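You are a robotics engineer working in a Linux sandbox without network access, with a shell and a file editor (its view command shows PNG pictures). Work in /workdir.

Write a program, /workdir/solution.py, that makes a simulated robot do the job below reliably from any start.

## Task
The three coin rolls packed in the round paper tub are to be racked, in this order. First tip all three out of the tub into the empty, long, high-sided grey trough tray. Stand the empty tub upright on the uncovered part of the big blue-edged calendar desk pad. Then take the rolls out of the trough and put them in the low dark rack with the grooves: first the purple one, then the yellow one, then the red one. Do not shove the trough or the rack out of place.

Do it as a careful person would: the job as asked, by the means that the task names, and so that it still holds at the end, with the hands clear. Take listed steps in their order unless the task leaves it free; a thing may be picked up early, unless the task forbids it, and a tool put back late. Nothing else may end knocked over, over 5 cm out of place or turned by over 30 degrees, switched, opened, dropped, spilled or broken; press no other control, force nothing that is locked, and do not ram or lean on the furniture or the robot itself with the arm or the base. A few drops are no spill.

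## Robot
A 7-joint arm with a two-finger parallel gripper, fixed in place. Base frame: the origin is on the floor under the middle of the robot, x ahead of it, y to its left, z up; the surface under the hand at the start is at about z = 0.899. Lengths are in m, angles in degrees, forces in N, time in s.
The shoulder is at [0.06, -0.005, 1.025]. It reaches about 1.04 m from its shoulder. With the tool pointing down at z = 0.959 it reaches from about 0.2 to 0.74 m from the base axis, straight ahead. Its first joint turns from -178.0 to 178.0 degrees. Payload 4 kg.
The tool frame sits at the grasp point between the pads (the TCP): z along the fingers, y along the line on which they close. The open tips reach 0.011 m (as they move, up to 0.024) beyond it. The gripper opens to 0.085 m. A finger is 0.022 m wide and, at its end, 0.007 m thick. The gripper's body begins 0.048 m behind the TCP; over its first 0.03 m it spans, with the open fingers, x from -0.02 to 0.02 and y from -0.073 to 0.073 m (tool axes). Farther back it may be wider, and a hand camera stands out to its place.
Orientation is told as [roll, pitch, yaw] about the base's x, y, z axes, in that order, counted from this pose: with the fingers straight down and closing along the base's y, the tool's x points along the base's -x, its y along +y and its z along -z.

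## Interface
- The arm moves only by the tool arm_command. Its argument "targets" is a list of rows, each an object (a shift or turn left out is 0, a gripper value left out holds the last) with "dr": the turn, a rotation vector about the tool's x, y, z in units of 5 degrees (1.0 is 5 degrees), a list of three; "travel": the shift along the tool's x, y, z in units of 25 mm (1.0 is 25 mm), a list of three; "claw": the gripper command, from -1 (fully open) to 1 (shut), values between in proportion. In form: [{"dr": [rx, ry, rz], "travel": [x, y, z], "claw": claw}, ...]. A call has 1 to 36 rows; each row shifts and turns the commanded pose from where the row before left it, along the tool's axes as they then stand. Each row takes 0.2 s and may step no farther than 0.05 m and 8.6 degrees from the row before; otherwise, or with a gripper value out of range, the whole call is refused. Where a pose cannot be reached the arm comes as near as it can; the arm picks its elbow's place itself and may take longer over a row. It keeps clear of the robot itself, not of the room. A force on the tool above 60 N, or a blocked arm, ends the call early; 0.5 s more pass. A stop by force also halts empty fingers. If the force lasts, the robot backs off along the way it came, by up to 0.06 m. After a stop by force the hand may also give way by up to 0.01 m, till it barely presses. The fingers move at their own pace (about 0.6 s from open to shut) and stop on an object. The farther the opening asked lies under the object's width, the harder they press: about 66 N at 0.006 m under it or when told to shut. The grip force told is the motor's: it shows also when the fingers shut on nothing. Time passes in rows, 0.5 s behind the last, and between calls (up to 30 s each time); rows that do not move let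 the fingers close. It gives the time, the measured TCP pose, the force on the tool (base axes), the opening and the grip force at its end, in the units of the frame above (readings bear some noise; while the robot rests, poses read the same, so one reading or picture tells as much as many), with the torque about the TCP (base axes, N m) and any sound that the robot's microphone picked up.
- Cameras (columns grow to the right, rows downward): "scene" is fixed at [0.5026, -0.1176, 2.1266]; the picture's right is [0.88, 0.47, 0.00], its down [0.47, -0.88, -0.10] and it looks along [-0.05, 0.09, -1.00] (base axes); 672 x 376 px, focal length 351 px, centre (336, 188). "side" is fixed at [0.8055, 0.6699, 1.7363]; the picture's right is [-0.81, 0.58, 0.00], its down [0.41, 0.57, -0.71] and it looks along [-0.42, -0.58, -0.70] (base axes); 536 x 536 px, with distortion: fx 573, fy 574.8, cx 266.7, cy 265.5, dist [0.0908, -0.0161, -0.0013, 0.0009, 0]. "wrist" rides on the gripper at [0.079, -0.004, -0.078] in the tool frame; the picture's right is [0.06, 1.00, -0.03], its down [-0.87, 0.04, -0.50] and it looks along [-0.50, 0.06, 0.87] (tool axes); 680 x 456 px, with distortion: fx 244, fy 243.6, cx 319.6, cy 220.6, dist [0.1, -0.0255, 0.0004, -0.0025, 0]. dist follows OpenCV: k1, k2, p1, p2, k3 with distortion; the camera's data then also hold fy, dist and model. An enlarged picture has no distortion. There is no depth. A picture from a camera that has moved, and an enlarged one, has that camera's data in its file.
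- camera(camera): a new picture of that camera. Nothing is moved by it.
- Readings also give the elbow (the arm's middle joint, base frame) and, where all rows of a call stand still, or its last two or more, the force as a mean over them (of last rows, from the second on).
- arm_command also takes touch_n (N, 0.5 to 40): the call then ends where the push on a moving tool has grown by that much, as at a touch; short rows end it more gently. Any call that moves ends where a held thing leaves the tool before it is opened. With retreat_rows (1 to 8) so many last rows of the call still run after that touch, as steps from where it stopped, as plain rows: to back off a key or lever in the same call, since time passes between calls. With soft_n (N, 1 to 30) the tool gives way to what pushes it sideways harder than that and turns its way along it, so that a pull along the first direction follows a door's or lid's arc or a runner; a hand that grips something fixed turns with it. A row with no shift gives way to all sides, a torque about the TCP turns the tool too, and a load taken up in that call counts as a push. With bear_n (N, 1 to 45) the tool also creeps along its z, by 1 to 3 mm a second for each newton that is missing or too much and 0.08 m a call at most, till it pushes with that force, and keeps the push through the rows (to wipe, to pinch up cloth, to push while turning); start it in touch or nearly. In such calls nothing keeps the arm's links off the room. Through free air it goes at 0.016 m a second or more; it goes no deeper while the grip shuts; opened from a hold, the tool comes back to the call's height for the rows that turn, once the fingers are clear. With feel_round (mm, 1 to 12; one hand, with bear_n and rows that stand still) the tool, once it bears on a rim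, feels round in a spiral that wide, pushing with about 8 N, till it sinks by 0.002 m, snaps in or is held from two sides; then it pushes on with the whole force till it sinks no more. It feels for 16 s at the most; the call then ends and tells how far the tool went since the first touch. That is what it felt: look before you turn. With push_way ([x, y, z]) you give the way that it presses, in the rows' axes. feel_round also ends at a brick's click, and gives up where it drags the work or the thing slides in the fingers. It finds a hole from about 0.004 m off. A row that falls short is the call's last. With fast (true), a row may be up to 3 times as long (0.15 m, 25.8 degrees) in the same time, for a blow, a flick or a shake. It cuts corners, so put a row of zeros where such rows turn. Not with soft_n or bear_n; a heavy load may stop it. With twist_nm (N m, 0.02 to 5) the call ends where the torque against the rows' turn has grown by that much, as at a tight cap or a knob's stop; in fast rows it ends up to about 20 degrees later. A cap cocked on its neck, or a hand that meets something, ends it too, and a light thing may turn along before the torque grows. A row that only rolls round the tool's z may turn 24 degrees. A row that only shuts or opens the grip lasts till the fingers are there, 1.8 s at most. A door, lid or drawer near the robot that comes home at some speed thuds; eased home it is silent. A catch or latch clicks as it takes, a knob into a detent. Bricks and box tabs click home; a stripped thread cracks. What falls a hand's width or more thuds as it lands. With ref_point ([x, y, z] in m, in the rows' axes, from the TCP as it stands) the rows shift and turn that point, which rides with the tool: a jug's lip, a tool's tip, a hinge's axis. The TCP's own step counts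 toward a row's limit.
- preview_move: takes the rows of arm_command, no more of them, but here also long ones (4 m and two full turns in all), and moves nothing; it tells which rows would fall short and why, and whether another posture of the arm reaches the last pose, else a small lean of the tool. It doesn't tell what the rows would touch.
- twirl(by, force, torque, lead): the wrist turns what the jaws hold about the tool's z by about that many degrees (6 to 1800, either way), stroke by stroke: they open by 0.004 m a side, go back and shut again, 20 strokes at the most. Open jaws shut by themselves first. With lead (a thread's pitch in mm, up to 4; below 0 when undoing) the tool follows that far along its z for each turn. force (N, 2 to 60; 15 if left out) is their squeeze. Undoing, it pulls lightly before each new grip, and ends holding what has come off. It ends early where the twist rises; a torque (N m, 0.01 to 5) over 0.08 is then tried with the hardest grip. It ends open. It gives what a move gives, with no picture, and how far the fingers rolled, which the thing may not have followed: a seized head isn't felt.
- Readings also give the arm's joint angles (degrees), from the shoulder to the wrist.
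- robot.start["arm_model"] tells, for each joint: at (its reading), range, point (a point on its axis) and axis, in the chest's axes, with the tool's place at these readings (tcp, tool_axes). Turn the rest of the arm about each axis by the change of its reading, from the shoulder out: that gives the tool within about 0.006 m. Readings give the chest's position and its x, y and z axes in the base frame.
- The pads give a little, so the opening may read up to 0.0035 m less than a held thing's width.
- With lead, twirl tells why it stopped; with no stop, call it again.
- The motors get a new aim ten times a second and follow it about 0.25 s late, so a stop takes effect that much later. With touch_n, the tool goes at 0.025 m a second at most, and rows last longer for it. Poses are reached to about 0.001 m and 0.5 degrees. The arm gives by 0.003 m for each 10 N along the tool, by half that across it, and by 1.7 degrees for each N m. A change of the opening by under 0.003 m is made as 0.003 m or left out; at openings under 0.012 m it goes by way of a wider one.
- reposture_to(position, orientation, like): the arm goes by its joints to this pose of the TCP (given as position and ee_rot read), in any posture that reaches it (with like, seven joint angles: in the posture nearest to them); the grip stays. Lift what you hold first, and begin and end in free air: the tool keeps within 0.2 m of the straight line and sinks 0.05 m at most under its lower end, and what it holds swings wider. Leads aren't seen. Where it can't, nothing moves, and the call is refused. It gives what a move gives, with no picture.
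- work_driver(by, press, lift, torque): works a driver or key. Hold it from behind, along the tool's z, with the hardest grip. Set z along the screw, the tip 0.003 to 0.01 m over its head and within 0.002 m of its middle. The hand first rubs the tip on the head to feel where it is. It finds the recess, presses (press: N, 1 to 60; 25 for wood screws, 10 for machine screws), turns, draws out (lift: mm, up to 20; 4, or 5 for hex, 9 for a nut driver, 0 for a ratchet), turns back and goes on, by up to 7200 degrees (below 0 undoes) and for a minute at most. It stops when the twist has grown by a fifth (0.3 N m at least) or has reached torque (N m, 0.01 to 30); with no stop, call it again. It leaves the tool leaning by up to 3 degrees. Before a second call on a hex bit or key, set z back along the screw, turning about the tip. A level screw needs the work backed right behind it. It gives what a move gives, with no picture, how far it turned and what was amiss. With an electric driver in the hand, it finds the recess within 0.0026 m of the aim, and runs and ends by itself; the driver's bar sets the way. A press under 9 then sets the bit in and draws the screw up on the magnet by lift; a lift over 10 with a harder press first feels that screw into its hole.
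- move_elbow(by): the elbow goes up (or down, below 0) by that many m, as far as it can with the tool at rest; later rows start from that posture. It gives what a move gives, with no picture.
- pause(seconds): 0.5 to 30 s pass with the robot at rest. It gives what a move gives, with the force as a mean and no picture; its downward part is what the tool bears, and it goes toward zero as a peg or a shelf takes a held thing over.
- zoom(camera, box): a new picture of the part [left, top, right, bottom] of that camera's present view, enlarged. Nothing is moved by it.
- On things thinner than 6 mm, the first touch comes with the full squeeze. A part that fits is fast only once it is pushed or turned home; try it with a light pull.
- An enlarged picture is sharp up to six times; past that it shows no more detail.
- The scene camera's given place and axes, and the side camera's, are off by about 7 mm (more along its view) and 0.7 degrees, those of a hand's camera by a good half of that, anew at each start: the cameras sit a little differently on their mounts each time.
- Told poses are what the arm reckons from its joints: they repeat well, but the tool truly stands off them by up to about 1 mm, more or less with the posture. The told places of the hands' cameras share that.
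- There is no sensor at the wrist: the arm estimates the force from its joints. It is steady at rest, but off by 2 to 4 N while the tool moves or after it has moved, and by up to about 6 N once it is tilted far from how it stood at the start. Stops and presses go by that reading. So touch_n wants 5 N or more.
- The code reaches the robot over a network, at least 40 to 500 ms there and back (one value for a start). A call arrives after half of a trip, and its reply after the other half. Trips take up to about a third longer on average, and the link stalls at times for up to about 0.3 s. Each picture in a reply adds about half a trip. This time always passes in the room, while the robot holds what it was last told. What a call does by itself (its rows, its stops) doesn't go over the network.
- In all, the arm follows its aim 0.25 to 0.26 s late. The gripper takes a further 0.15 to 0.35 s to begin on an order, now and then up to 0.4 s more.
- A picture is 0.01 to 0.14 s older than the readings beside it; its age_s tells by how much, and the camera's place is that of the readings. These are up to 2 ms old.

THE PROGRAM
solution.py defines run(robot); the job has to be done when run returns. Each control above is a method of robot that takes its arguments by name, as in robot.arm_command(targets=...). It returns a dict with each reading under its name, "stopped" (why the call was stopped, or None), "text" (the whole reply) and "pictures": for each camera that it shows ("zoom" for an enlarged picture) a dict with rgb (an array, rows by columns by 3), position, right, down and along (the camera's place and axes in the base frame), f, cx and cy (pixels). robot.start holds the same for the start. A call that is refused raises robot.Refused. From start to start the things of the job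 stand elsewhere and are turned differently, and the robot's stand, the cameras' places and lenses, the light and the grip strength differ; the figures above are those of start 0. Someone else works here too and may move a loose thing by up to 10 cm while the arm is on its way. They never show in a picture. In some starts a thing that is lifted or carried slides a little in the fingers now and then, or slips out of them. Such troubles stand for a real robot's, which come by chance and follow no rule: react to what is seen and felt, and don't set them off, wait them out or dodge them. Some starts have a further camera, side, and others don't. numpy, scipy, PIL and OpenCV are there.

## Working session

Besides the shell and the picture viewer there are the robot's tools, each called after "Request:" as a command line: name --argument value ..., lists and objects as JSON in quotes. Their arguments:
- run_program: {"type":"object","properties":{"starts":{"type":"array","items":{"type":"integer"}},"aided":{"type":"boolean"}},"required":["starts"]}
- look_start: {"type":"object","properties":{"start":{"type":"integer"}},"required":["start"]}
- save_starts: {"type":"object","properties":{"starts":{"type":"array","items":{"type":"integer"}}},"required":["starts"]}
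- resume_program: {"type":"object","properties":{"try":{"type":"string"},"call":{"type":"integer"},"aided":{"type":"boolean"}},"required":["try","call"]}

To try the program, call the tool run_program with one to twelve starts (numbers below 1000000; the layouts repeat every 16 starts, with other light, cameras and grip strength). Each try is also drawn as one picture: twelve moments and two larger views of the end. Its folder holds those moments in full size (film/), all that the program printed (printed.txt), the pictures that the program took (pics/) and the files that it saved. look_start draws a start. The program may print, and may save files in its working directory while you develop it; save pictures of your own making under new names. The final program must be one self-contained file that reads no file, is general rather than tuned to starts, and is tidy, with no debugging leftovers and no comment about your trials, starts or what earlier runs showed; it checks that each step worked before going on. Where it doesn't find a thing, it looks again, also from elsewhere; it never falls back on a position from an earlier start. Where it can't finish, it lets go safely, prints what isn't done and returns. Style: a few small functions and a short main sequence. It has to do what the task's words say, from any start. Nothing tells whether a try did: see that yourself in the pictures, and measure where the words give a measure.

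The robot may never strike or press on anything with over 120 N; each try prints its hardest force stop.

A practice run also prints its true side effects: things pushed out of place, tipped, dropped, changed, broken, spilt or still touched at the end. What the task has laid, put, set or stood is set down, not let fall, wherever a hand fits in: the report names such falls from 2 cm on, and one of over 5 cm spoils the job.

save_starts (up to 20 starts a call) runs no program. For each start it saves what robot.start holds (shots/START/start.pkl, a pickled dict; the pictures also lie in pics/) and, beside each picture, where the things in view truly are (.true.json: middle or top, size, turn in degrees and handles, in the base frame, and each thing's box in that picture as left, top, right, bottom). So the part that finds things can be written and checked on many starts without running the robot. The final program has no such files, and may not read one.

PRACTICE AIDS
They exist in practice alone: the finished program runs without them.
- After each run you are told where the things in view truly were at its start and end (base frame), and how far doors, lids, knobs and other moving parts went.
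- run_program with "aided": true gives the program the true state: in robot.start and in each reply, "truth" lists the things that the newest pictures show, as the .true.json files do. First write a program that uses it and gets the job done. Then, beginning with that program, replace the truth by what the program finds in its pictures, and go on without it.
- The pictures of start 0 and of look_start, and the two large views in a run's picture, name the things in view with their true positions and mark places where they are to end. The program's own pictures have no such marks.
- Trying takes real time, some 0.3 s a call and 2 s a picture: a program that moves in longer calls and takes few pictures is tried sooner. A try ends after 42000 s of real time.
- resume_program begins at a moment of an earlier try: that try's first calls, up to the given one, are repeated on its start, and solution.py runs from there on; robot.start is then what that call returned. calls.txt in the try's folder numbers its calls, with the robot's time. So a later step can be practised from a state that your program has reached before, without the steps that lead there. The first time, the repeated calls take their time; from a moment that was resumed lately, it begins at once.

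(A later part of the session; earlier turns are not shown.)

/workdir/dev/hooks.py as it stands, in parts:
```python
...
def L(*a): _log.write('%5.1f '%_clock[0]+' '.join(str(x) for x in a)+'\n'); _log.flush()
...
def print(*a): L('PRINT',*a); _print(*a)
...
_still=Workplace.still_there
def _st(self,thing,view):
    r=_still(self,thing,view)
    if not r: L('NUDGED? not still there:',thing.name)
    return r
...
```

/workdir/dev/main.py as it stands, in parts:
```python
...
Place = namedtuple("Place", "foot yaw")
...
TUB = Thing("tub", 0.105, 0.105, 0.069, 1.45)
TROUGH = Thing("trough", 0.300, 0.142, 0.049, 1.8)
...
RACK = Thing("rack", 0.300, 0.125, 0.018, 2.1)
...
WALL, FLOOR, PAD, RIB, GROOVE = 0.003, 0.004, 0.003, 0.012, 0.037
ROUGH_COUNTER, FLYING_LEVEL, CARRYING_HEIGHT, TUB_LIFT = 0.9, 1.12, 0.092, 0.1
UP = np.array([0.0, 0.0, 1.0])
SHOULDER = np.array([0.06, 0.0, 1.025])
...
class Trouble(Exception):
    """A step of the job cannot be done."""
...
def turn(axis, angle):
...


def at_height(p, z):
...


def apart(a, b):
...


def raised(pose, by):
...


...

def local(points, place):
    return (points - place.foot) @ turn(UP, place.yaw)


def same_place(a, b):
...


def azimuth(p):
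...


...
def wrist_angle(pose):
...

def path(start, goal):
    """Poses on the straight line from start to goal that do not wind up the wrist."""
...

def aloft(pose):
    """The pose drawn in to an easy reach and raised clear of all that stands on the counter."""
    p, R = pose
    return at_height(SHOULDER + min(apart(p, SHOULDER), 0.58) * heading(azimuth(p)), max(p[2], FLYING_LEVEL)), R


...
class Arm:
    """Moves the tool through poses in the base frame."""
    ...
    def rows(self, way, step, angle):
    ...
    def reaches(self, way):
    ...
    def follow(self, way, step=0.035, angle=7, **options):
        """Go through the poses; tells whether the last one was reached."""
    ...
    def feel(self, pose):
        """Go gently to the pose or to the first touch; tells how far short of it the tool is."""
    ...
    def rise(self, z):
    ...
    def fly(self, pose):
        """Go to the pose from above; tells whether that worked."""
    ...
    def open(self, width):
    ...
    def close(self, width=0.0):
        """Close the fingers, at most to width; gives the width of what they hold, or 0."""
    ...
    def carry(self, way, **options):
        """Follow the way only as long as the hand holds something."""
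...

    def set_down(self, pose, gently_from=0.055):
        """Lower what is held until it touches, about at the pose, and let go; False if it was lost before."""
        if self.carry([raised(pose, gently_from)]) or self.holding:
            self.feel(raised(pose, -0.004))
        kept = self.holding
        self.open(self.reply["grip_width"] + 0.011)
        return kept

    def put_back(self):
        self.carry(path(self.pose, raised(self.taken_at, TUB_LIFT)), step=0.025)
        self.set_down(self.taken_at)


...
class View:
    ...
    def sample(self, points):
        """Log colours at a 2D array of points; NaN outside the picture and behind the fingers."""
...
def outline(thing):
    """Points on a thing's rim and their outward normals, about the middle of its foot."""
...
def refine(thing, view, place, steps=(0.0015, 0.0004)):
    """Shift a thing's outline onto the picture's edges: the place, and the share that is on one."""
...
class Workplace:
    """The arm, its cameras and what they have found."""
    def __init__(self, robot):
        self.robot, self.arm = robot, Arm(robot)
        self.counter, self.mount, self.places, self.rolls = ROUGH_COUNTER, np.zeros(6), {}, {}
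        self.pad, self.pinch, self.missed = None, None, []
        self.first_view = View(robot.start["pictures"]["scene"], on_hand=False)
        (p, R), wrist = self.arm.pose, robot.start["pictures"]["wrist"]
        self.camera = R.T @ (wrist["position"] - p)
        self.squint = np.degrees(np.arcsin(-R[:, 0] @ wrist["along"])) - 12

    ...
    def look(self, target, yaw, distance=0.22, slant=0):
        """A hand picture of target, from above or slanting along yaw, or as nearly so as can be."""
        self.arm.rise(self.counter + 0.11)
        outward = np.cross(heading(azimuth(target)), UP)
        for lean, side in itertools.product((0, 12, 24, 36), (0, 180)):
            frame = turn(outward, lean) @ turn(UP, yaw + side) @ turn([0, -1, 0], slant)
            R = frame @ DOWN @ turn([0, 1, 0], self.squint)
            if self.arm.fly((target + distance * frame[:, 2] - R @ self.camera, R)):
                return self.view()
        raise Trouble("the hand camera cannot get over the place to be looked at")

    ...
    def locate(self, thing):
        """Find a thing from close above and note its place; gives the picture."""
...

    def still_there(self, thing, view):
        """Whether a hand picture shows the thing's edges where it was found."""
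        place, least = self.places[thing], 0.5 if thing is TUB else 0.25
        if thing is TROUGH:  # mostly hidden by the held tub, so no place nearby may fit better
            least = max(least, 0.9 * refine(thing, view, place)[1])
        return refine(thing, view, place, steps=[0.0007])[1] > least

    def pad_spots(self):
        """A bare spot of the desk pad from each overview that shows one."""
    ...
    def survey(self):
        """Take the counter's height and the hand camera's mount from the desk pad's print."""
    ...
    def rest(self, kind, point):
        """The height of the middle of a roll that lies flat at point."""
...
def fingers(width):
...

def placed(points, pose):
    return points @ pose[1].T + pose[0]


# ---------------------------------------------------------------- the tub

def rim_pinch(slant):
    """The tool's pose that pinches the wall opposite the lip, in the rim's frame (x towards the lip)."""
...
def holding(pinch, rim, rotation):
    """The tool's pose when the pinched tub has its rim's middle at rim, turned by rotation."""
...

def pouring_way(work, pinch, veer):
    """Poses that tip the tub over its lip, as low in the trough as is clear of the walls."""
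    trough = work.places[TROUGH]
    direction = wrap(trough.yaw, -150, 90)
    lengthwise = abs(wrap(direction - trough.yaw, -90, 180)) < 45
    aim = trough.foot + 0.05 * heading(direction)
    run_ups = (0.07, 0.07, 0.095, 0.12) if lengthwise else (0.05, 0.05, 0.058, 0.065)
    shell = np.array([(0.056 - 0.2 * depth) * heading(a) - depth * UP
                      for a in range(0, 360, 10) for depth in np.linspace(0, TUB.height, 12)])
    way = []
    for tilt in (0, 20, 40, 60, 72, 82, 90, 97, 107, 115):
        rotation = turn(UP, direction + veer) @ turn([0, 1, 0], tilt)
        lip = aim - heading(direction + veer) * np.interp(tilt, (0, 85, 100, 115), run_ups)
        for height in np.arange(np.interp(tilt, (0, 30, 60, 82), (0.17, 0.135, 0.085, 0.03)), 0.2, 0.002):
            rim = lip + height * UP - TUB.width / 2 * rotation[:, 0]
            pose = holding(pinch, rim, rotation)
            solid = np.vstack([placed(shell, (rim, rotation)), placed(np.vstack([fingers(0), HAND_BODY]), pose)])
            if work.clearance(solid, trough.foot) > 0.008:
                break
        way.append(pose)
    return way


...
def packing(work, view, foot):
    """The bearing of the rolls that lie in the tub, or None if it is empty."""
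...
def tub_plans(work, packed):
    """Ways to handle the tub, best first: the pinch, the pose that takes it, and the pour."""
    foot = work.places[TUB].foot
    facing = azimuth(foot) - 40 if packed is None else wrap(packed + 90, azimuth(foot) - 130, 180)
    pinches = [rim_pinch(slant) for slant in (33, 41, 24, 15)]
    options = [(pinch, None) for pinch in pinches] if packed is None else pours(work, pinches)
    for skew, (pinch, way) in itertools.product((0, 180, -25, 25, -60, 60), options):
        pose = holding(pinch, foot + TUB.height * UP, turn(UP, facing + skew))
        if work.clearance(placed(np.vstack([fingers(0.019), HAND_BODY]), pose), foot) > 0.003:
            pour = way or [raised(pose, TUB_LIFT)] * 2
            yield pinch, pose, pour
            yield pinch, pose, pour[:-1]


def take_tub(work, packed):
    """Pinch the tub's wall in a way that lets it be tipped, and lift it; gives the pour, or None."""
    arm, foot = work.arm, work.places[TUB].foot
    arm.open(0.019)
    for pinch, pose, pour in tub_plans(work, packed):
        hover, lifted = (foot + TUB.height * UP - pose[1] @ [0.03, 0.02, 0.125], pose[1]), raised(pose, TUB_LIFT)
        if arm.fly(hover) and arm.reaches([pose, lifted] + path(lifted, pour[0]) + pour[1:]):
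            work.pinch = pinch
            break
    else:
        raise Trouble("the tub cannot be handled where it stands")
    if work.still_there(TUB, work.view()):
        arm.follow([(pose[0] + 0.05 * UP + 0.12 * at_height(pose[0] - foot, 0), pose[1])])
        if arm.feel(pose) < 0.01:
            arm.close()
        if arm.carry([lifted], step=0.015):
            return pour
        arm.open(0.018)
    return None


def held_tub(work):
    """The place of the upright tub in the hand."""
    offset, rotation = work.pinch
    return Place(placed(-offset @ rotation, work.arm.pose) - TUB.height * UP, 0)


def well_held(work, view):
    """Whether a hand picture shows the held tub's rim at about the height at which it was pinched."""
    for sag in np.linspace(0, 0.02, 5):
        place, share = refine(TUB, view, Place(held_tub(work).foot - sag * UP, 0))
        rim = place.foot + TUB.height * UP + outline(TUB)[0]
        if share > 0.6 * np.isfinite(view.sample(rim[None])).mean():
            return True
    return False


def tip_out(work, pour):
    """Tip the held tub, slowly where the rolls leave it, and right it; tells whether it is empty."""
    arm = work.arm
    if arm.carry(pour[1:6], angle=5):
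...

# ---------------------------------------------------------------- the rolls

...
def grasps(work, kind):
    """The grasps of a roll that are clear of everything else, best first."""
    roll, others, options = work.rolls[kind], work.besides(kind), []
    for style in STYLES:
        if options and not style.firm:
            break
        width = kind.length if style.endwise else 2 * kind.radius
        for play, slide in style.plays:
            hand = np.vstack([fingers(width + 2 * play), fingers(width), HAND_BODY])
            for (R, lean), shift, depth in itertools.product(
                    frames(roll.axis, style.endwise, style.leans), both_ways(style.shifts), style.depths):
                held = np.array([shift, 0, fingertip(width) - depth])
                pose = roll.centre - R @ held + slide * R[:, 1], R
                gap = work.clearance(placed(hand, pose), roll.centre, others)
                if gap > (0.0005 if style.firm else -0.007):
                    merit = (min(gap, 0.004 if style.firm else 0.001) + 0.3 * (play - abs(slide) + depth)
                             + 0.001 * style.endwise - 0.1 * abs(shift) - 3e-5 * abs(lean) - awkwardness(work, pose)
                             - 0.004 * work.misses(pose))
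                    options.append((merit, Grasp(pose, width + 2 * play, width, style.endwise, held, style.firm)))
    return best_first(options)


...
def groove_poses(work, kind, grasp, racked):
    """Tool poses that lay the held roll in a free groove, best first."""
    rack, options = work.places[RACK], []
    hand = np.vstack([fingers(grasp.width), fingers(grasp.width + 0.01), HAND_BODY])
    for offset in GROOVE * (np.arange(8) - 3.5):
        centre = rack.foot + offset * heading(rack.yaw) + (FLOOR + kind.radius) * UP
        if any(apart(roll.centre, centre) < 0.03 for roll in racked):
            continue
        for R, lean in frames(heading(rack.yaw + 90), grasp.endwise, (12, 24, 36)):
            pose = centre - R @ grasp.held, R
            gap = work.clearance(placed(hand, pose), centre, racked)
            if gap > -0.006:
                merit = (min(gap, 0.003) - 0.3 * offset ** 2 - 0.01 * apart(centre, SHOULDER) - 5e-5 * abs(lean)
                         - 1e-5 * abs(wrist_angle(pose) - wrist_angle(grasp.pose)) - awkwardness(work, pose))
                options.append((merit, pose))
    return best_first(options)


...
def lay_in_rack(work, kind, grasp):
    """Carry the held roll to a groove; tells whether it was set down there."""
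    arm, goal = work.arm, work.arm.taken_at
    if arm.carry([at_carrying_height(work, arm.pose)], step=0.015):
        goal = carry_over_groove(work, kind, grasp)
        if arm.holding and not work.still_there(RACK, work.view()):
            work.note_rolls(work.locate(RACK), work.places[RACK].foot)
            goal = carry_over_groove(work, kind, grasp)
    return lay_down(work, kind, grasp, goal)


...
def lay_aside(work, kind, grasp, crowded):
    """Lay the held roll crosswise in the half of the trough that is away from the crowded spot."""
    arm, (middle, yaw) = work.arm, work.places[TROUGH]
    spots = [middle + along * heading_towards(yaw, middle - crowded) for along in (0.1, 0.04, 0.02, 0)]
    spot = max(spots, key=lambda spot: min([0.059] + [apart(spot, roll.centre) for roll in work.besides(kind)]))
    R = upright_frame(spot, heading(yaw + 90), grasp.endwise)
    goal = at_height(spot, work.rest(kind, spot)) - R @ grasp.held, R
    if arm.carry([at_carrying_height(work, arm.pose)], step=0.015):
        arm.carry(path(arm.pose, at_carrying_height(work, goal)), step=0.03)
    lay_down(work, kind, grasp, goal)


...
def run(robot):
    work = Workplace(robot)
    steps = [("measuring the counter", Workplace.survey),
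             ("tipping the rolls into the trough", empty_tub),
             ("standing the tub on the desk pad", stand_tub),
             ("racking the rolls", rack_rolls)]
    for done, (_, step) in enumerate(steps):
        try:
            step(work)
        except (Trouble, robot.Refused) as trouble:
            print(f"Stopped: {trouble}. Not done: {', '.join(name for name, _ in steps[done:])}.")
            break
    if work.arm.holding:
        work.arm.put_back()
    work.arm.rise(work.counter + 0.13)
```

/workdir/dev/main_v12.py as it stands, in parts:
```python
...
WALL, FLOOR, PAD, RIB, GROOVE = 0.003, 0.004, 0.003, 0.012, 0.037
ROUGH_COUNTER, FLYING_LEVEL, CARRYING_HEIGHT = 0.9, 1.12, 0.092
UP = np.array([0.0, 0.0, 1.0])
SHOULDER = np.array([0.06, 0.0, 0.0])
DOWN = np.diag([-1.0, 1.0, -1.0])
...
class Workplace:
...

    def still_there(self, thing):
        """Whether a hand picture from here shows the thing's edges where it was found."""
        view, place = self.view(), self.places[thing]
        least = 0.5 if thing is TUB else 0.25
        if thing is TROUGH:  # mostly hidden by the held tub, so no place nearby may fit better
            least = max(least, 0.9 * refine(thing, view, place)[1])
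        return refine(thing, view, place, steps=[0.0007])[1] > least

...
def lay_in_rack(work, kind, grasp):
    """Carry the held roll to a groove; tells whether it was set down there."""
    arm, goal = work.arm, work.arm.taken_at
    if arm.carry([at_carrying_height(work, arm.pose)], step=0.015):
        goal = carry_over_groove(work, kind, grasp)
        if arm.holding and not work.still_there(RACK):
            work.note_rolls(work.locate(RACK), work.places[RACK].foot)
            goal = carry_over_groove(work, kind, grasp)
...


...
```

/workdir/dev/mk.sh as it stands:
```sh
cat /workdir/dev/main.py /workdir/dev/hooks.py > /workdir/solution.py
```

```bash
cd /workdir && python - <<'E'
s=open('dev/main.py').read()
def rep(a,b,n=1):
    global s
    assert s.count(a)==n,(a,s.count(a))
    s=s.replace(a,b)
rep('ROUGH_COUNTER, FLYING_LEVEL, CARRYING_HEIGHT, TUB_LIFT = 0.9, 1.12, 0.092, 0.1\n','ROUGH_COUNTER, FLYING_LEVEL, CARRYING_HEIGHT = 0.9, 1.12, 0.092\nLOW_LIFT, HIGH_LIFT = 0.055, 0.1  # a tub that sags in the fingers still clears the counter, and the trough\n')
rep('''def aloft(pose):''','''def level_path(start, goal, held):
    """Poses up to goal that turn only about the upright, while the held point goes on a straight line."""
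    spin = wrist_angle(goal) + azimuth(goal[0]) - wrist_angle(start) - azimuth(start[0])
    steps = np.linspace(np.r_[placed(held, start), 0], np.r_[placed(held, goal), spin], int(abs(spin) / 29) + 2)
    return [bringing(held, x[:3], turn(UP, x[3]) @ start[1]) for x in steps[1:-1]] + [goal]


def aloft(pose):''')
pl='''def placed(points, pose):
    return points @ pose[1].T + pose[0]


'''
rep(pl,'')
rep('''def local(points, place):''',pl+'''def bringing(held, target, R):
    """The pose with rotation R that brings a point, given in the tool's frame, to target."""
    return target - R @ held, R


def local(points, place):''')
rep('(target + distance * frame[:, 2] - R @ self.camera, R)','bringing(self.camera, target + distance * frame[:, 2], R)')
rep('pose = roll.centre - R @ held + slide * R[:, 1], R','pose = bringing(held, roll.centre + slide * R[:, 1], R)')
rep('pose = centre - R @ grasp.held, R','pose = bringing(grasp.held, centre, R)')
rep('goal = at_height(spot, work.rest(kind, spot)) - R @ grasp.held, R','goal = bringing(grasp.held, at_height(spot, work.rest(kind, spot)), R)')
rep('def set_down(self, pose, gently_from=0.055):','def set_down(self, pose, gently_from):')
rep('''    def put_back(self):
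        self.carry(path(self.pose, raised(self.taken_at, TUB_LIFT)), step=0.025)
        self.set_down(self.taken_at)
''','''    def put_back(self, held):
        above = at_height(self.taken_at[0], self.pose[0][2]), self.taken_at[1]
        self.carry(level_path(self.pose, above, held), step=0.025)
        self.set_down(self.taken_at, LOW_LIFT)
''')
rep('work.arm.put_back()','work.arm.put_back(np.zeros(3))')
rep('''    def still_there(self, thing, view):
        """Whether a hand picture shows the thing's edges where it was found."""
        place, least = self.places[thing], 0.5 if thing is TUB else 0.25
''','''    def still_there(self, thing):
        """Whether a hand picture from here shows the thing's edges where it was found."""
        view, place = self.view(), self.places[thing]
        least = 0.5 if thing is TUB else 0.25
''')
rep('work.still_there(RACK, work.view())','work.still_there(RACK)')
rep('self.pad, self.pinch, self.missed = None, None, []','self.pad, self.pinch, self.missed, self.slides = None, None, [], 0')
a=s.index('def take_tub(work, packed):'); b=s.index('# ---------------------------------------------------------------- the rolls')
s=s[:a]+'''def take_tub(work, packed):
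    """Pinch the tub's wall, lift it a little and turn it for the pour; gives the pour, or None."""
    arm, foot = work.arm, work.places[TUB].foot
    arm.open(0.019)
    for pinch, pose, pour in tub_plans(work, packed):
        hover = bringing([0.03, 0.02, 0.125], foot + TUB.height * UP, pose[1])
        rim, lifted = rim_in_hand(pinch), raised(pose, LOW_LIFT)
        lifting = [lifted] + level_path(lifted, bringing(rim, placed(rim, lifted), pour[0][1]), rim)
        if arm.fly(hover) and arm.reaches([pose] + lifting + pour):
            work.pinch = pinch
            break
    else:
        raise Trouble("the tub cannot be handled where it stands")
    if work.still_there(TUB):
        arm.follow([(pose[0] + 0.05 * UP + 0.12 * at_height(pose[0] - foot, 0), pose[1])])
        if arm.feel(pose) < 0.01:
            arm.close()
        if arm.carry(lifting, step=0.015):
            return pour
        put_tub_back(work)
    return None


def held_tub(work):
    """The place of the upright tub in the hand."""
    return Place(placed(rim_in_hand(work.pinch), work.arm.pose) - TUB.height * UP, 0)


def put_tub_back(work):
    work.arm.put_back(rim_in_hand(work.pinch))
    work.places[TUB] = held_tub(work)


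def well_held(work):
    """Whether the tub's rim shows about as high as it was pinched; after three doubts the grip is trusted."""
    view = work.view()
    for sag in np.linspace(0, 0.02, 5):
        place, share = refine(TUB, view, Place(held_tub(work).foot - sag * UP, 0))
        rim = place.foot + TUB.height * UP + outline(TUB)[0]
        if share > 0.6 * np.isfinite(view.sample(rim[None])).mean():
            return True
    print("The tub seems to have slid in the fingers.")
    work.slides += 1
    return work.slides > 3


def tip_out(work, pour):
    """Tip the held tub, slowly where the rolls leave it, and right it; tells whether it is empty."""
    arm = work.arm
    if arm.carry(pour[1:6], angle=5):
        arm.carry(pour[6:], step=0.008, angle=0.5)
    return (arm.carry([raised(arm.pose, 0.04), raised(pour[3], 0.04), pour[0]])
            and packing(work, work.view(), held_tub(work).foot) is None)


def empty_tub(work):
    """Tip the rolls into the trough. If that is not possible at once, put the tub back and start anew."""
    arm, doubted = work.arm, None
    for _ in range(8):
        work.locate(TROUGH)
        packed = packing(work, work.locate(TUB), work.places[TUB].foot)
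        if packed is None:
            return
        pour = take_tub(work, packed)
        if not pour:
            continue
        over_trough = [raised(arm.pose, HIGH_LIFT - LOW_LIFT), pour[0]]
        if well_held(work) and arm.carry(over_trough, step=0.025) and well_held(work):
            if not (work.still_there(TROUGH) or doubted and same_place(doubted, work.places[TROUGH])):
                doubted = work.places[TROUGH]
            elif tip_out(work, pour):
                return
            else:
                work.missed.append(pour[3])
        put_tub_back(work)
    raise Trouble("the tub could not be emptied")


def stand_tub(work):
    """Act and look until the empty tub has been set down on the bare pad and is seen standing there."""
    arm, spot = work.arm, next(work.pad_spots())
    for _ in range(5):
        stood = False
        if arm.holding or take_tub(work, None):
            stand = holding(work.pinch, spot + TUB.height * UP, turn(UP, azimuth(spot) - 80))
            arm.rise(stand[0][2] + HIGH_LIFT - PAD)
            arm.carry(level_path(arm.pose, raised(stand, HIGH_LIFT), rim_in_hand(work.pinch)))
            stood = arm.set_down(stand, LOW_LIFT)
            work.places[TUB] = held_tub(work)
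        if packing(work, work.locate(TUB), work.places[TUB].foot) is not None:
            empty_tub(work)
        elif stood and apart(work.places[TUB].foot, spot) < 0.03:
            return
    raise Trouble("the tub could not be stood on the pad")


'''+s[b:]
rep('''def pouring_way(work, pinch, veer):''','''def rim_in_hand(pinch):
    """The middle of the pinched tub's rim, in the tool's frame."""
    return -pinch[0] @ pinch[1]


def pouring_way(work, pinch, veer):''')
open('dev/main.py','w').write(s)
h=open('dev/hooks.py').read()
h=h.replace("def _st(self,thing,view):\n    r=_still(self,thing,view)","def _st(self,thing):\n    r=_still(self,thing)")
open('dev/hooks.py','w').write(h)
E
awk 'length>120' dev/main.py; python -m pyflakes dev/main.py 2>&1 | head
grep -h -A3 "left the tool" runs/037_start85/log.txt runs/054_start73/log.txt | head -3 | cut -c1-100; grep -h "moved tub" runs/037_start85/log.txt runs/054_start73/log.txt
```

```text
python3.13: No module named pyflakes
 98.3   #48 arm_co 8 [0.4827, 0.4166, 1.0243] q [54, 19, 10, 97, 0, 30, 6] w 0.0 g 26 F [-0.9, -1.0,
 99.5   #49 arm_co 1 [0.4826, 0.4165, 1.0243] q [54, 19, 10, 97, 0, 30, 6] w 0.0109 g 0 F [-0.9, -0.
 99.5   #50 refused reposture_to it found no way there; nothing moved
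 98.3     moved tub [0.501, 0.16, 1.012] -> [0.526, 0.34, 0.933] yaw -159.0 tilt 0
111.8     moved tub [0.518, 0.023, 1.011] -> [0.481, 0.284, 0.93] yaw -132.0 tilt 0
```

```bash
cd /workdir && python - <<'E'
s=open('dev/main.py').read()
def rep(a,b,n=1):
    global s
    assert s.count(a)==n,(a,s.count(a))
    s=s.replace(a,b)
rep('''            arm.rise(stand[0][2] + HIGH_LIFT - PAD)
''','')
rep('raised(stand, HIGH_LIFT)','raised(stand, LOW_LIFT)')
rep('[raised(pose, TUB_LIFT)] * 2','[raised(pose, LOW_LIFT)] * 2')
rep('(0.17, 0.135, 0.085, 0.03)), 0.2, 0.002)','lows), 0.2, 0.002)')
rep('''    shell = np.array([(0.056''','''    lows = (HIGH_LIFT + TUB.height, 0.135, 0.085, 0.03)
    shell = np.array([(0.056''')
open('dev/main.py','w').write(s)
E
grep -n TUB_LIFT dev/main.py
cat > dev/p21.py <<'E'


def _run(robot):
    robot.start['pictures']={c:robot.camera(camera=c)['pictures'][c] for c in ('scene','wrist')}
    work=Workplace(robot); arm=work.arm
    work.counter=0.899; work.pad=np.array([0.53,0.3,0.902])
    work.places[TROUGH]=Place(np.array([0.394,-0.066,0.899]),155); work.places[TUB]=Place(np.array([0.48,0.09,0.899]),0)
    work.pinch=rim_pinch(24); arm.taken_at=raised(arm.pose,-0.08); arm.holding=True
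    L('NUDGED well held',well_held(work))
    put_tub_back(work); work.survey()
    empty_tub(work); stand_tub(work); arm.rise(1.05)
E
cp dev/main.py dev/main_v14.py; cat dev/main.py dev/hooks.py dev/p21.py > solution.py
```

```text
(no output)
```

Request:
resume_program --try "061_start655022" --call 167 --aided true

```text
start 655022: the program ran to its end; ended at 305 s after 77 calls; force stops 0; side effects: none; picture: runs/067_start655022/film.png
truly, at the start (base frame, m): paper tub middle [0.499, 0.083, 0.934], turned -85.0 degrees; narrow tray middle [0.394, -0.066, 0.924], turned 65.0 degrees; desk pad top [0.506, 0.265, 0.902], turned -96.0 degrees; two euro coin roll middle [0.513, 0.084, 0.916], turned 95.0 degrees; coin roll tray middle [0.321, -0.401, 0.908], turned 91.0 degrees; one euro coin roll middle [0.486, 0.082, 0.915], turned 95.0 degrees; five cent coin roll middle [0.497, 0.082, 0.934], turned -85.0 degrees
truly, at the end (base frame, m): paper tub middle [0.536, 0.3, 0.937], turned -128.0 degrees; narrow tray middle [0.394, -0.068, 0.924], turned 65.0 degrees; desk pad top [0.506, 0.266, 0.902], turned -96.0 degrees; two euro coin roll middle [0.411, -0.097, 0.932], turned 94.0 degrees; coin roll tray middle [0.321, -0.401, 0.908], turned 91.0 degrees; one euro coin roll middle [0.373, -0.09, 0.926], turned -98.0 degrees; five cent coin roll middle [0.388, -0.127, 0.914], turned 155.0 degrees; desk pad middle [0.564, 0.436, 0.901], turned -96.0 degrees; mug middle [0.43, 0.539, 0.944], turned 123.0 degrees; tally sheet middle [0.4, 0.548, 0.903], its own corners [[0.354, 0.627, 0.903], [0.341, 0.479, 0.903], [0.446, 0.47, 0.903], [0.458, 0.618, 0.903]], 100% lying open; flat file middle [0.654, 0.509, 0.906], turned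 -99.0 degrees; cash form middle [0.657, 0.52, 0.908], its own corners [[0.527, 0.647, 0.908], [0.494, 0.44, 0.908], [0.788, 0.394, 0.907], [0.82, 0.601, 0.908]], 100% lying open; pay out key middle [0.614, 0.018, 0.933], slid to -0.0 (shut 0.0, open 0.002); plus five key middle [0.652, 0.015, 0.933], slid to -0.0 (shut 0.0, open 0.002); ok key middle [0.609, -0.033, 0.933], slid to -0.0 (shut 0.0, open 0.002); receipt slip middle [0.585, 0.661, 0.903], its own corners [[0.507, 0.708, 0.903], [0.515, 0.604, 0.903], [0.662, 0.614, 0.903], [0.655, 0.719, 0.903]], 100% lying open
truly, parts that move: pay out key slides from 0 (shut) to 2 (open) mm: -0 at the start, -0 to -0 on the way, -0 at the end; ok key slides from 0 (shut) to 2 (open) mm: -0 at the start, -0 to -0 on the way, -0 at the end; plus five key slides from 0 (shut) to 2 (open) mm: -0 at the start, -0 to -0 on the way, -0 at the end; plus ten key slides from 0 (shut) to 2 (open) mm: -0 at the start, -0 to -0 on the way, -0 at the end; zero key slides from 0 (shut) to 2 (open) mm: -0 at the start, -0 to -0 on the way, -0 at the end; comma key slides from 0 (shut) to 2 (open) mm: -0 at the start, -0 to -0 on the way, -0 at the end; one key slides from 0 (shut) to 2 (open) mm: -0 at the start, -0 to -0 on the way, -0 at the end; equals key slides from 0 (shut) to 2 (open) mm: -0 at the start, -0 to -0 on the way, -0 at the end
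The tub seems to have slid in the fingers.
```

```bash
cd /workdir && python dev/sm.py 067 | grep -v "moved \(purple\|yellow\|red\)"| cut -c1-200; grep -A1 "tub in hand" runs/067_start655022/log.txt | grep -v "^--" | cut -c7-95 | paste - - | sed 's/  */ /g'
```

```text
== 067_start655022
179.4 PRINT The tub seems to have slid in the fingers.
179.4 NUDGED? sagging
179.4 NUDGED well held False
304.4 real 135 grip 58 tilts 14 14 0 1 1 1 81 99 114 4 4 4 4 refused 1 previews 1 {'trough': (1.7, 0.98), 'tub': (1.3, 1.0)}
 tub in hand [-20.1 34.4 62.3] tilt 14 foot 38	 #4 arm_co 1 [0.4304, 0.0814, 1.0443] q [-17, 10, -10, 102, -25, 70, 116] w 0.006 g 57 F
 tub in hand [-20.4 34. 62.2] tilt 14 foot 12	 #5 arm_co 1 [0.4307, 0.0819, 1.0184] q [-17, 11, -10, 106, -26, 66, 118] w 0.006 g 57 F
 tub in hand [-16.7 44.4 53.4] tilt 0 foot 0	 #6 arm_co 6 [0.4314, 0.0816, 0.9833] q [-17, 14, -11, 110, -27, 60, 121] w 0.0052 g 56 
 tub in hand [-11.4 45.2 32.1] tilt 1 foot 0	 #51 arm_co 1 [0.4347, 0.0821, 0.9633] q [-15, 18, -9, 108, -25, 60, 127] w 0.0064 g 57 
 tub in hand [-11. 47.2 33.1] tilt 1 foot 54	 #52 arm_co 24 [0.4956, 0.145, 1.0182] q [34, 14, 1, 102, 27, 55, -60] w 0.006 g 58 F [-
 tub in hand [-11.2 46.1 33. ] tilt 1 foot 99	 #54 arm_co 8 [0.4148, 0.0341, 1.0628] q [27, -5, 4, 114, 24, 58, -46] w 0.006 g 58 F [-
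 tub in hand [-10.5 45.6 32.2] tilt 81 foot 42	 #57 arm_co 20 [0.3946, -0.0459, 1.0549] q [64, -55, 98, 131, -32, 42, 31] w 0.006 g 57 
 tub in hand [-8.1 45.9 34.6] tilt 99 foot 40	 #58 arm_co 36 [0.3871, -0.0681, 1.0442] q [66, -73, 107, 130, -32, 46, 36] w 0.0056 g 5
 tub in hand [-8.5 45.4 33.7] tilt 114 foot 99	 #59 arm_co 32 [0.3824, -0.0865, 1.0957] q [65, -81, 105, 129, -38, 50, 34] w 0.0056 g 5
 tub in hand [-8.5 46.6 34.7] tilt 4 foot 96	 #60 arm_co 19 [0.4145, 0.0344, 1.0635] q [21, -5, -1, 114, 23, 57, -45] w 0.0056 g 57 F
 tub in hand [-8.7 46.7 35.1] tilt 4 foot 54	 #63 arm_co 10 [0.4973, 0.3323, 1.0217] q [28, 19, -16, 94, 17, 44, -9] w 0.0056 g 57 F 
 tub in hand [-9.4 46.4 35.3] tilt 4 foot 54	 #64 arm_co 1 [0.4969, 0.3316, 1.0221] q [28, 19, -16, 94, 17, 44, -9] w 0.0056 g 56 F [
 tub in hand [-9. 46.8 35. ] tilt 4 foot 2	 #65 arm_co 6 [0.4974, 0.3317, 0.9695] q [30, 22, -14, 100, 20, 36, -13] w 0.0056 g 56 F
```

```bash
cd /workdir && grep -n "#5[4-9] " runs/067_start655022/log.txt | cut -c1-40; awk '$1>=218 && $1<=230' runs/067_start655022/calls.txt | tr '\n' ';'; cat > dev/p22.py <<'E'


def _run(robot):
    arm=Arm(robot); arm.holding=True
    L('NUDGED',robot.start['joint angles'],robot.start['elbow'],robot.start['position'])
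    r=robot.preview_move(targets=arm.rows([raised(arm.pose,0.05)],9,999)); L('NUDGED',{k:v for k,v in r.items() if k!='truth'})
    for by in (0.05,0.1,0.3):
        r=robot.move_elbow(by=by); L('NUDGED',r['joint angles'],r['elbow'],r['position'],r['ee_rot'],r['text'][:150].replace('\n','|'))
E
cat dev/main.py dev/hooks.py dev/p22.py > solution.py
```

```text
57:258.6   #54 arm_co 8 [0.4148, 0.0341,
58:258.6   #55 picture 11 wrist
59:258.6   #56 picture 12 wrist
61:264.4   #57 arm_co 20 [0.3946, -0.045
63:272.5   #58 arm_co 36 [0.3871, -0.068
65:279.7   #59 arm_co 32 [0.3824, -0.086
218 249.9 s arm_command;219 255.8 s arm_command;220 256.1 s camera;221 258.6 s arm_command;222 259.0 s camera;223 259.5 s camera;224 264.4 s arm_command;225 272.5 s arm_command;226 279.7 s arm_command;227 284.4 s arm_command;228 284.7 s camera;229 285.3 s camera;230 288.2 s arm_command;
```

Request:
resume_program --try "067_start655022" --call 225 --aided true

```text
start 655022: the program ran to its end; ended at 278 s after 4 calls; force stops 0; side effects: tub tipped; tub is still touched; picture: runs/068_start655022/film.png
truly, at the start (base frame, m): paper tub middle [0.499, 0.083, 0.934], turned -85.0 degrees; narrow tray middle [0.394, -0.066, 0.924], turned 65.0 degrees; desk pad top [0.506, 0.265, 0.902], turned -96.0 degrees; two euro coin roll middle [0.513, 0.084, 0.916], turned 95.0 degrees; coin roll tray middle [0.321, -0.401, 0.908], turned 91.0 degrees; one euro coin roll middle [0.486, 0.082, 0.915], turned 95.0 degrees; five cent coin roll middle [0.497, 0.082, 0.934], turned -85.0 degrees
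truly, at the end (base frame, m): paper tub middle [0.403, -0.035, 1.001], turned 161.0 degrees; narrow tray middle [0.394, -0.068, 0.924], turned 65.0 degrees; desk pad top [0.506, 0.266, 0.902], turned -96.0 degrees; two euro coin roll middle [0.392, -0.1, 0.917], turned -24.0 degrees; coin roll tray middle [0.321, -0.401, 0.908], turned 91.0 degrees; one euro coin roll middle [0.4, -0.057, 0.916], turned -20.0 degrees; five cent coin roll middle [0.377, -0.123, 0.914], turned 155.0 degrees; player card middle [0.588, -0.158, 0.947], turned -93.0 degrees; ok key middle [0.609, -0.033, 0.933], slid to -0.0 (shut 0.0, open 0.002); pay out key middle [0.614, 0.018, 0.933], slid to -0.0 (shut 0.0, open 0.002); player card middle [0.624, -0.16, 0.947], turned -93.0 degrees; zero key middle [0.557, -0.251, 0.919], slid to -0.0 (shut 0.0, open 0.002); plus ten key middle [0.646, -0.037, 0.933], slid to -0.0 (shut 0.0, open 0.002); comma key middle [0.555, -0.279, 0.919], slid to -0.0 (shut 0.0, open 0.002); one key middle [0.583, -0.254, 0.919], slid to -0.0 (shut 0.0, open 0.002); plus five key middle [0.652, 0.015, 0.933], slid to -0.0 (shut 0.0, open 0.002)
truly, parts that move: pay out key slides from 0 (shut) to 2 (open) mm: -0 at the start, -0 to -0 on the way, -0 at the end; ok key slides from 0 (shut) to 2 (open) mm: -0 at the start, -0 to -0 on the way, -0 at the end; plus five key slides from 0 (shut) to 2 (open) mm: -0 at the start, -0 to -0 on the way, -0 at the end; plus ten key slides from 0 (shut) to 2 (open) mm: -0 at the start, -0 to -0 on the way, -0 at the end; zero key slides from 0 (shut) to 2 (open) mm: -0 at the start, -0 to -0 on the way, -0 at the end; comma key slides from 0 (shut) to 2 (open) mm: -0 at the start, -0 to -0 on the way, -0 at the end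; one key slides from 0 (shut) to 2 (open) mm: -0 at the start, -0 to -0 on the way, -0 at the end; equals key slides from 0 (shut) to 2 (open) mm: -0 at the start, -0 to -0 on the way, -0 at the end
```

```bash
cd /workdir && cut -c1-500 runs/068*/log.txt
```

```text
272.5 NUDGED [66.2, -73.4, 107.5, 129.6, -32.4, 45.8, 36.5] [-0.0892, -0.3728, 1.151] [0.3876, -0.068, 1.0445]
272.5 NUDGED {'stopped': None, 'text': 'every row is in reach', 'every row is in reach': '', 'pictures': {}}
274.2     tub in hand [-8.1 45.8 34.4] tilt 99 foot 39
274.2   #2 move_e 0 [0.3872, -0.0679, 1.0442] q [69, -65, 116, 130, -42, 53, 48] w 0.0056 g 56 F [0.6, -2.8, 1.5] 
274.2 NUDGED [69.0, -65.0, 116.3, 129.6, -41.5, 53.2, 47.9] [-0.062, -0.3591, 1.2081] [0.3872, -0.0679, 1.0442] [-92.4, -1.1, 141.2] clock: 274.2|position: [0.3872, -0.0679, 1.0442]|ee_rot: [-92.4, -1.1, 141.2]|wrist_force: [0.6, -2.8, 1.5]|moment: [-0.4, 0.35, 0.61]|grip_width: 0.0
276.2     tub in hand [-8.3 45.  34. ] tilt 99 foot 39
276.2   #3 move_e 0 [0.3877, -0.0677, 1.0444] q [83, -49, 142, 129, -54, 74, 66] w 0.0056 g 57 F [0.4, -2.0, 0.3] 
276.2 NUDGED [82.8, -49.0, 142.2, 129.1, -53.7, 74.0, 66.4] [0.0371, -0.315, 1.304] [0.3877, -0.0677, 1.0444] [-92.4, -1.1, 141.3] clock: 276.2|position: [0.3877, -0.0677, 1.0444]|ee_rot: [-92.4, -1.1, 141.3]|wrist_force: [0.4, -2.0, 0.3]|moment: [-0.15, 0.03, 0.37]|grip_width: 0.
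277.8     tub in hand [-7.7 44.9 33.4] tilt 99 foot 39
277.8   #4 move_e 0 [0.3876, -0.0678, 1.0443] q [94, -44, 160, 129, -57, 86, 73] w 0.0056 g 57 F [1.0, -1.5, 1.8] 
277.8 NUDGED [94.5, -43.7, 159.7, 128.7, -56.9, 85.7, 73.4] [0.0999, -0.2871, 1.3311] [0.3876, -0.0678, 1.0443] [-92.4, -1.1, 141.3] clock: 277.8|position: [0.3876, -0.0678, 1.0443]|ee_rot: [-92.4, -1.1, 141.3]|wrist_force: [1.0, -1.5, 1.8]|moment: [-0.4, 0.12, 0.21]|grip_width: 0.0
277.8 END tub [0.403, -0.035, 1.001] 161.0 99
277.8 END trough [0.394, -0.068, 0.924] 65.0 0
277.8 END rack [0.321, -0.401, 0.908] 91.0 0
277.8 END purple [0.392, -0.1, 0.917] -24.0 82
277.8 END yellow [0.4, -0.057, 0.916] -20.0 87
277.8 END red [0.377, -0.123, 0.914] 155.0 120
277.8 real 6
```

```bash
cd /workdir; cat > dev/p23.py <<'E'


def _run(robot):
    work=Workplace(robot); work.survey()
    empty_tub(work); stand_tub(work); work.arm.rise(1.05)
E
cat dev/main.py dev/hooks.py dev/p23.py > solution.py
```

```text
(no output)
```

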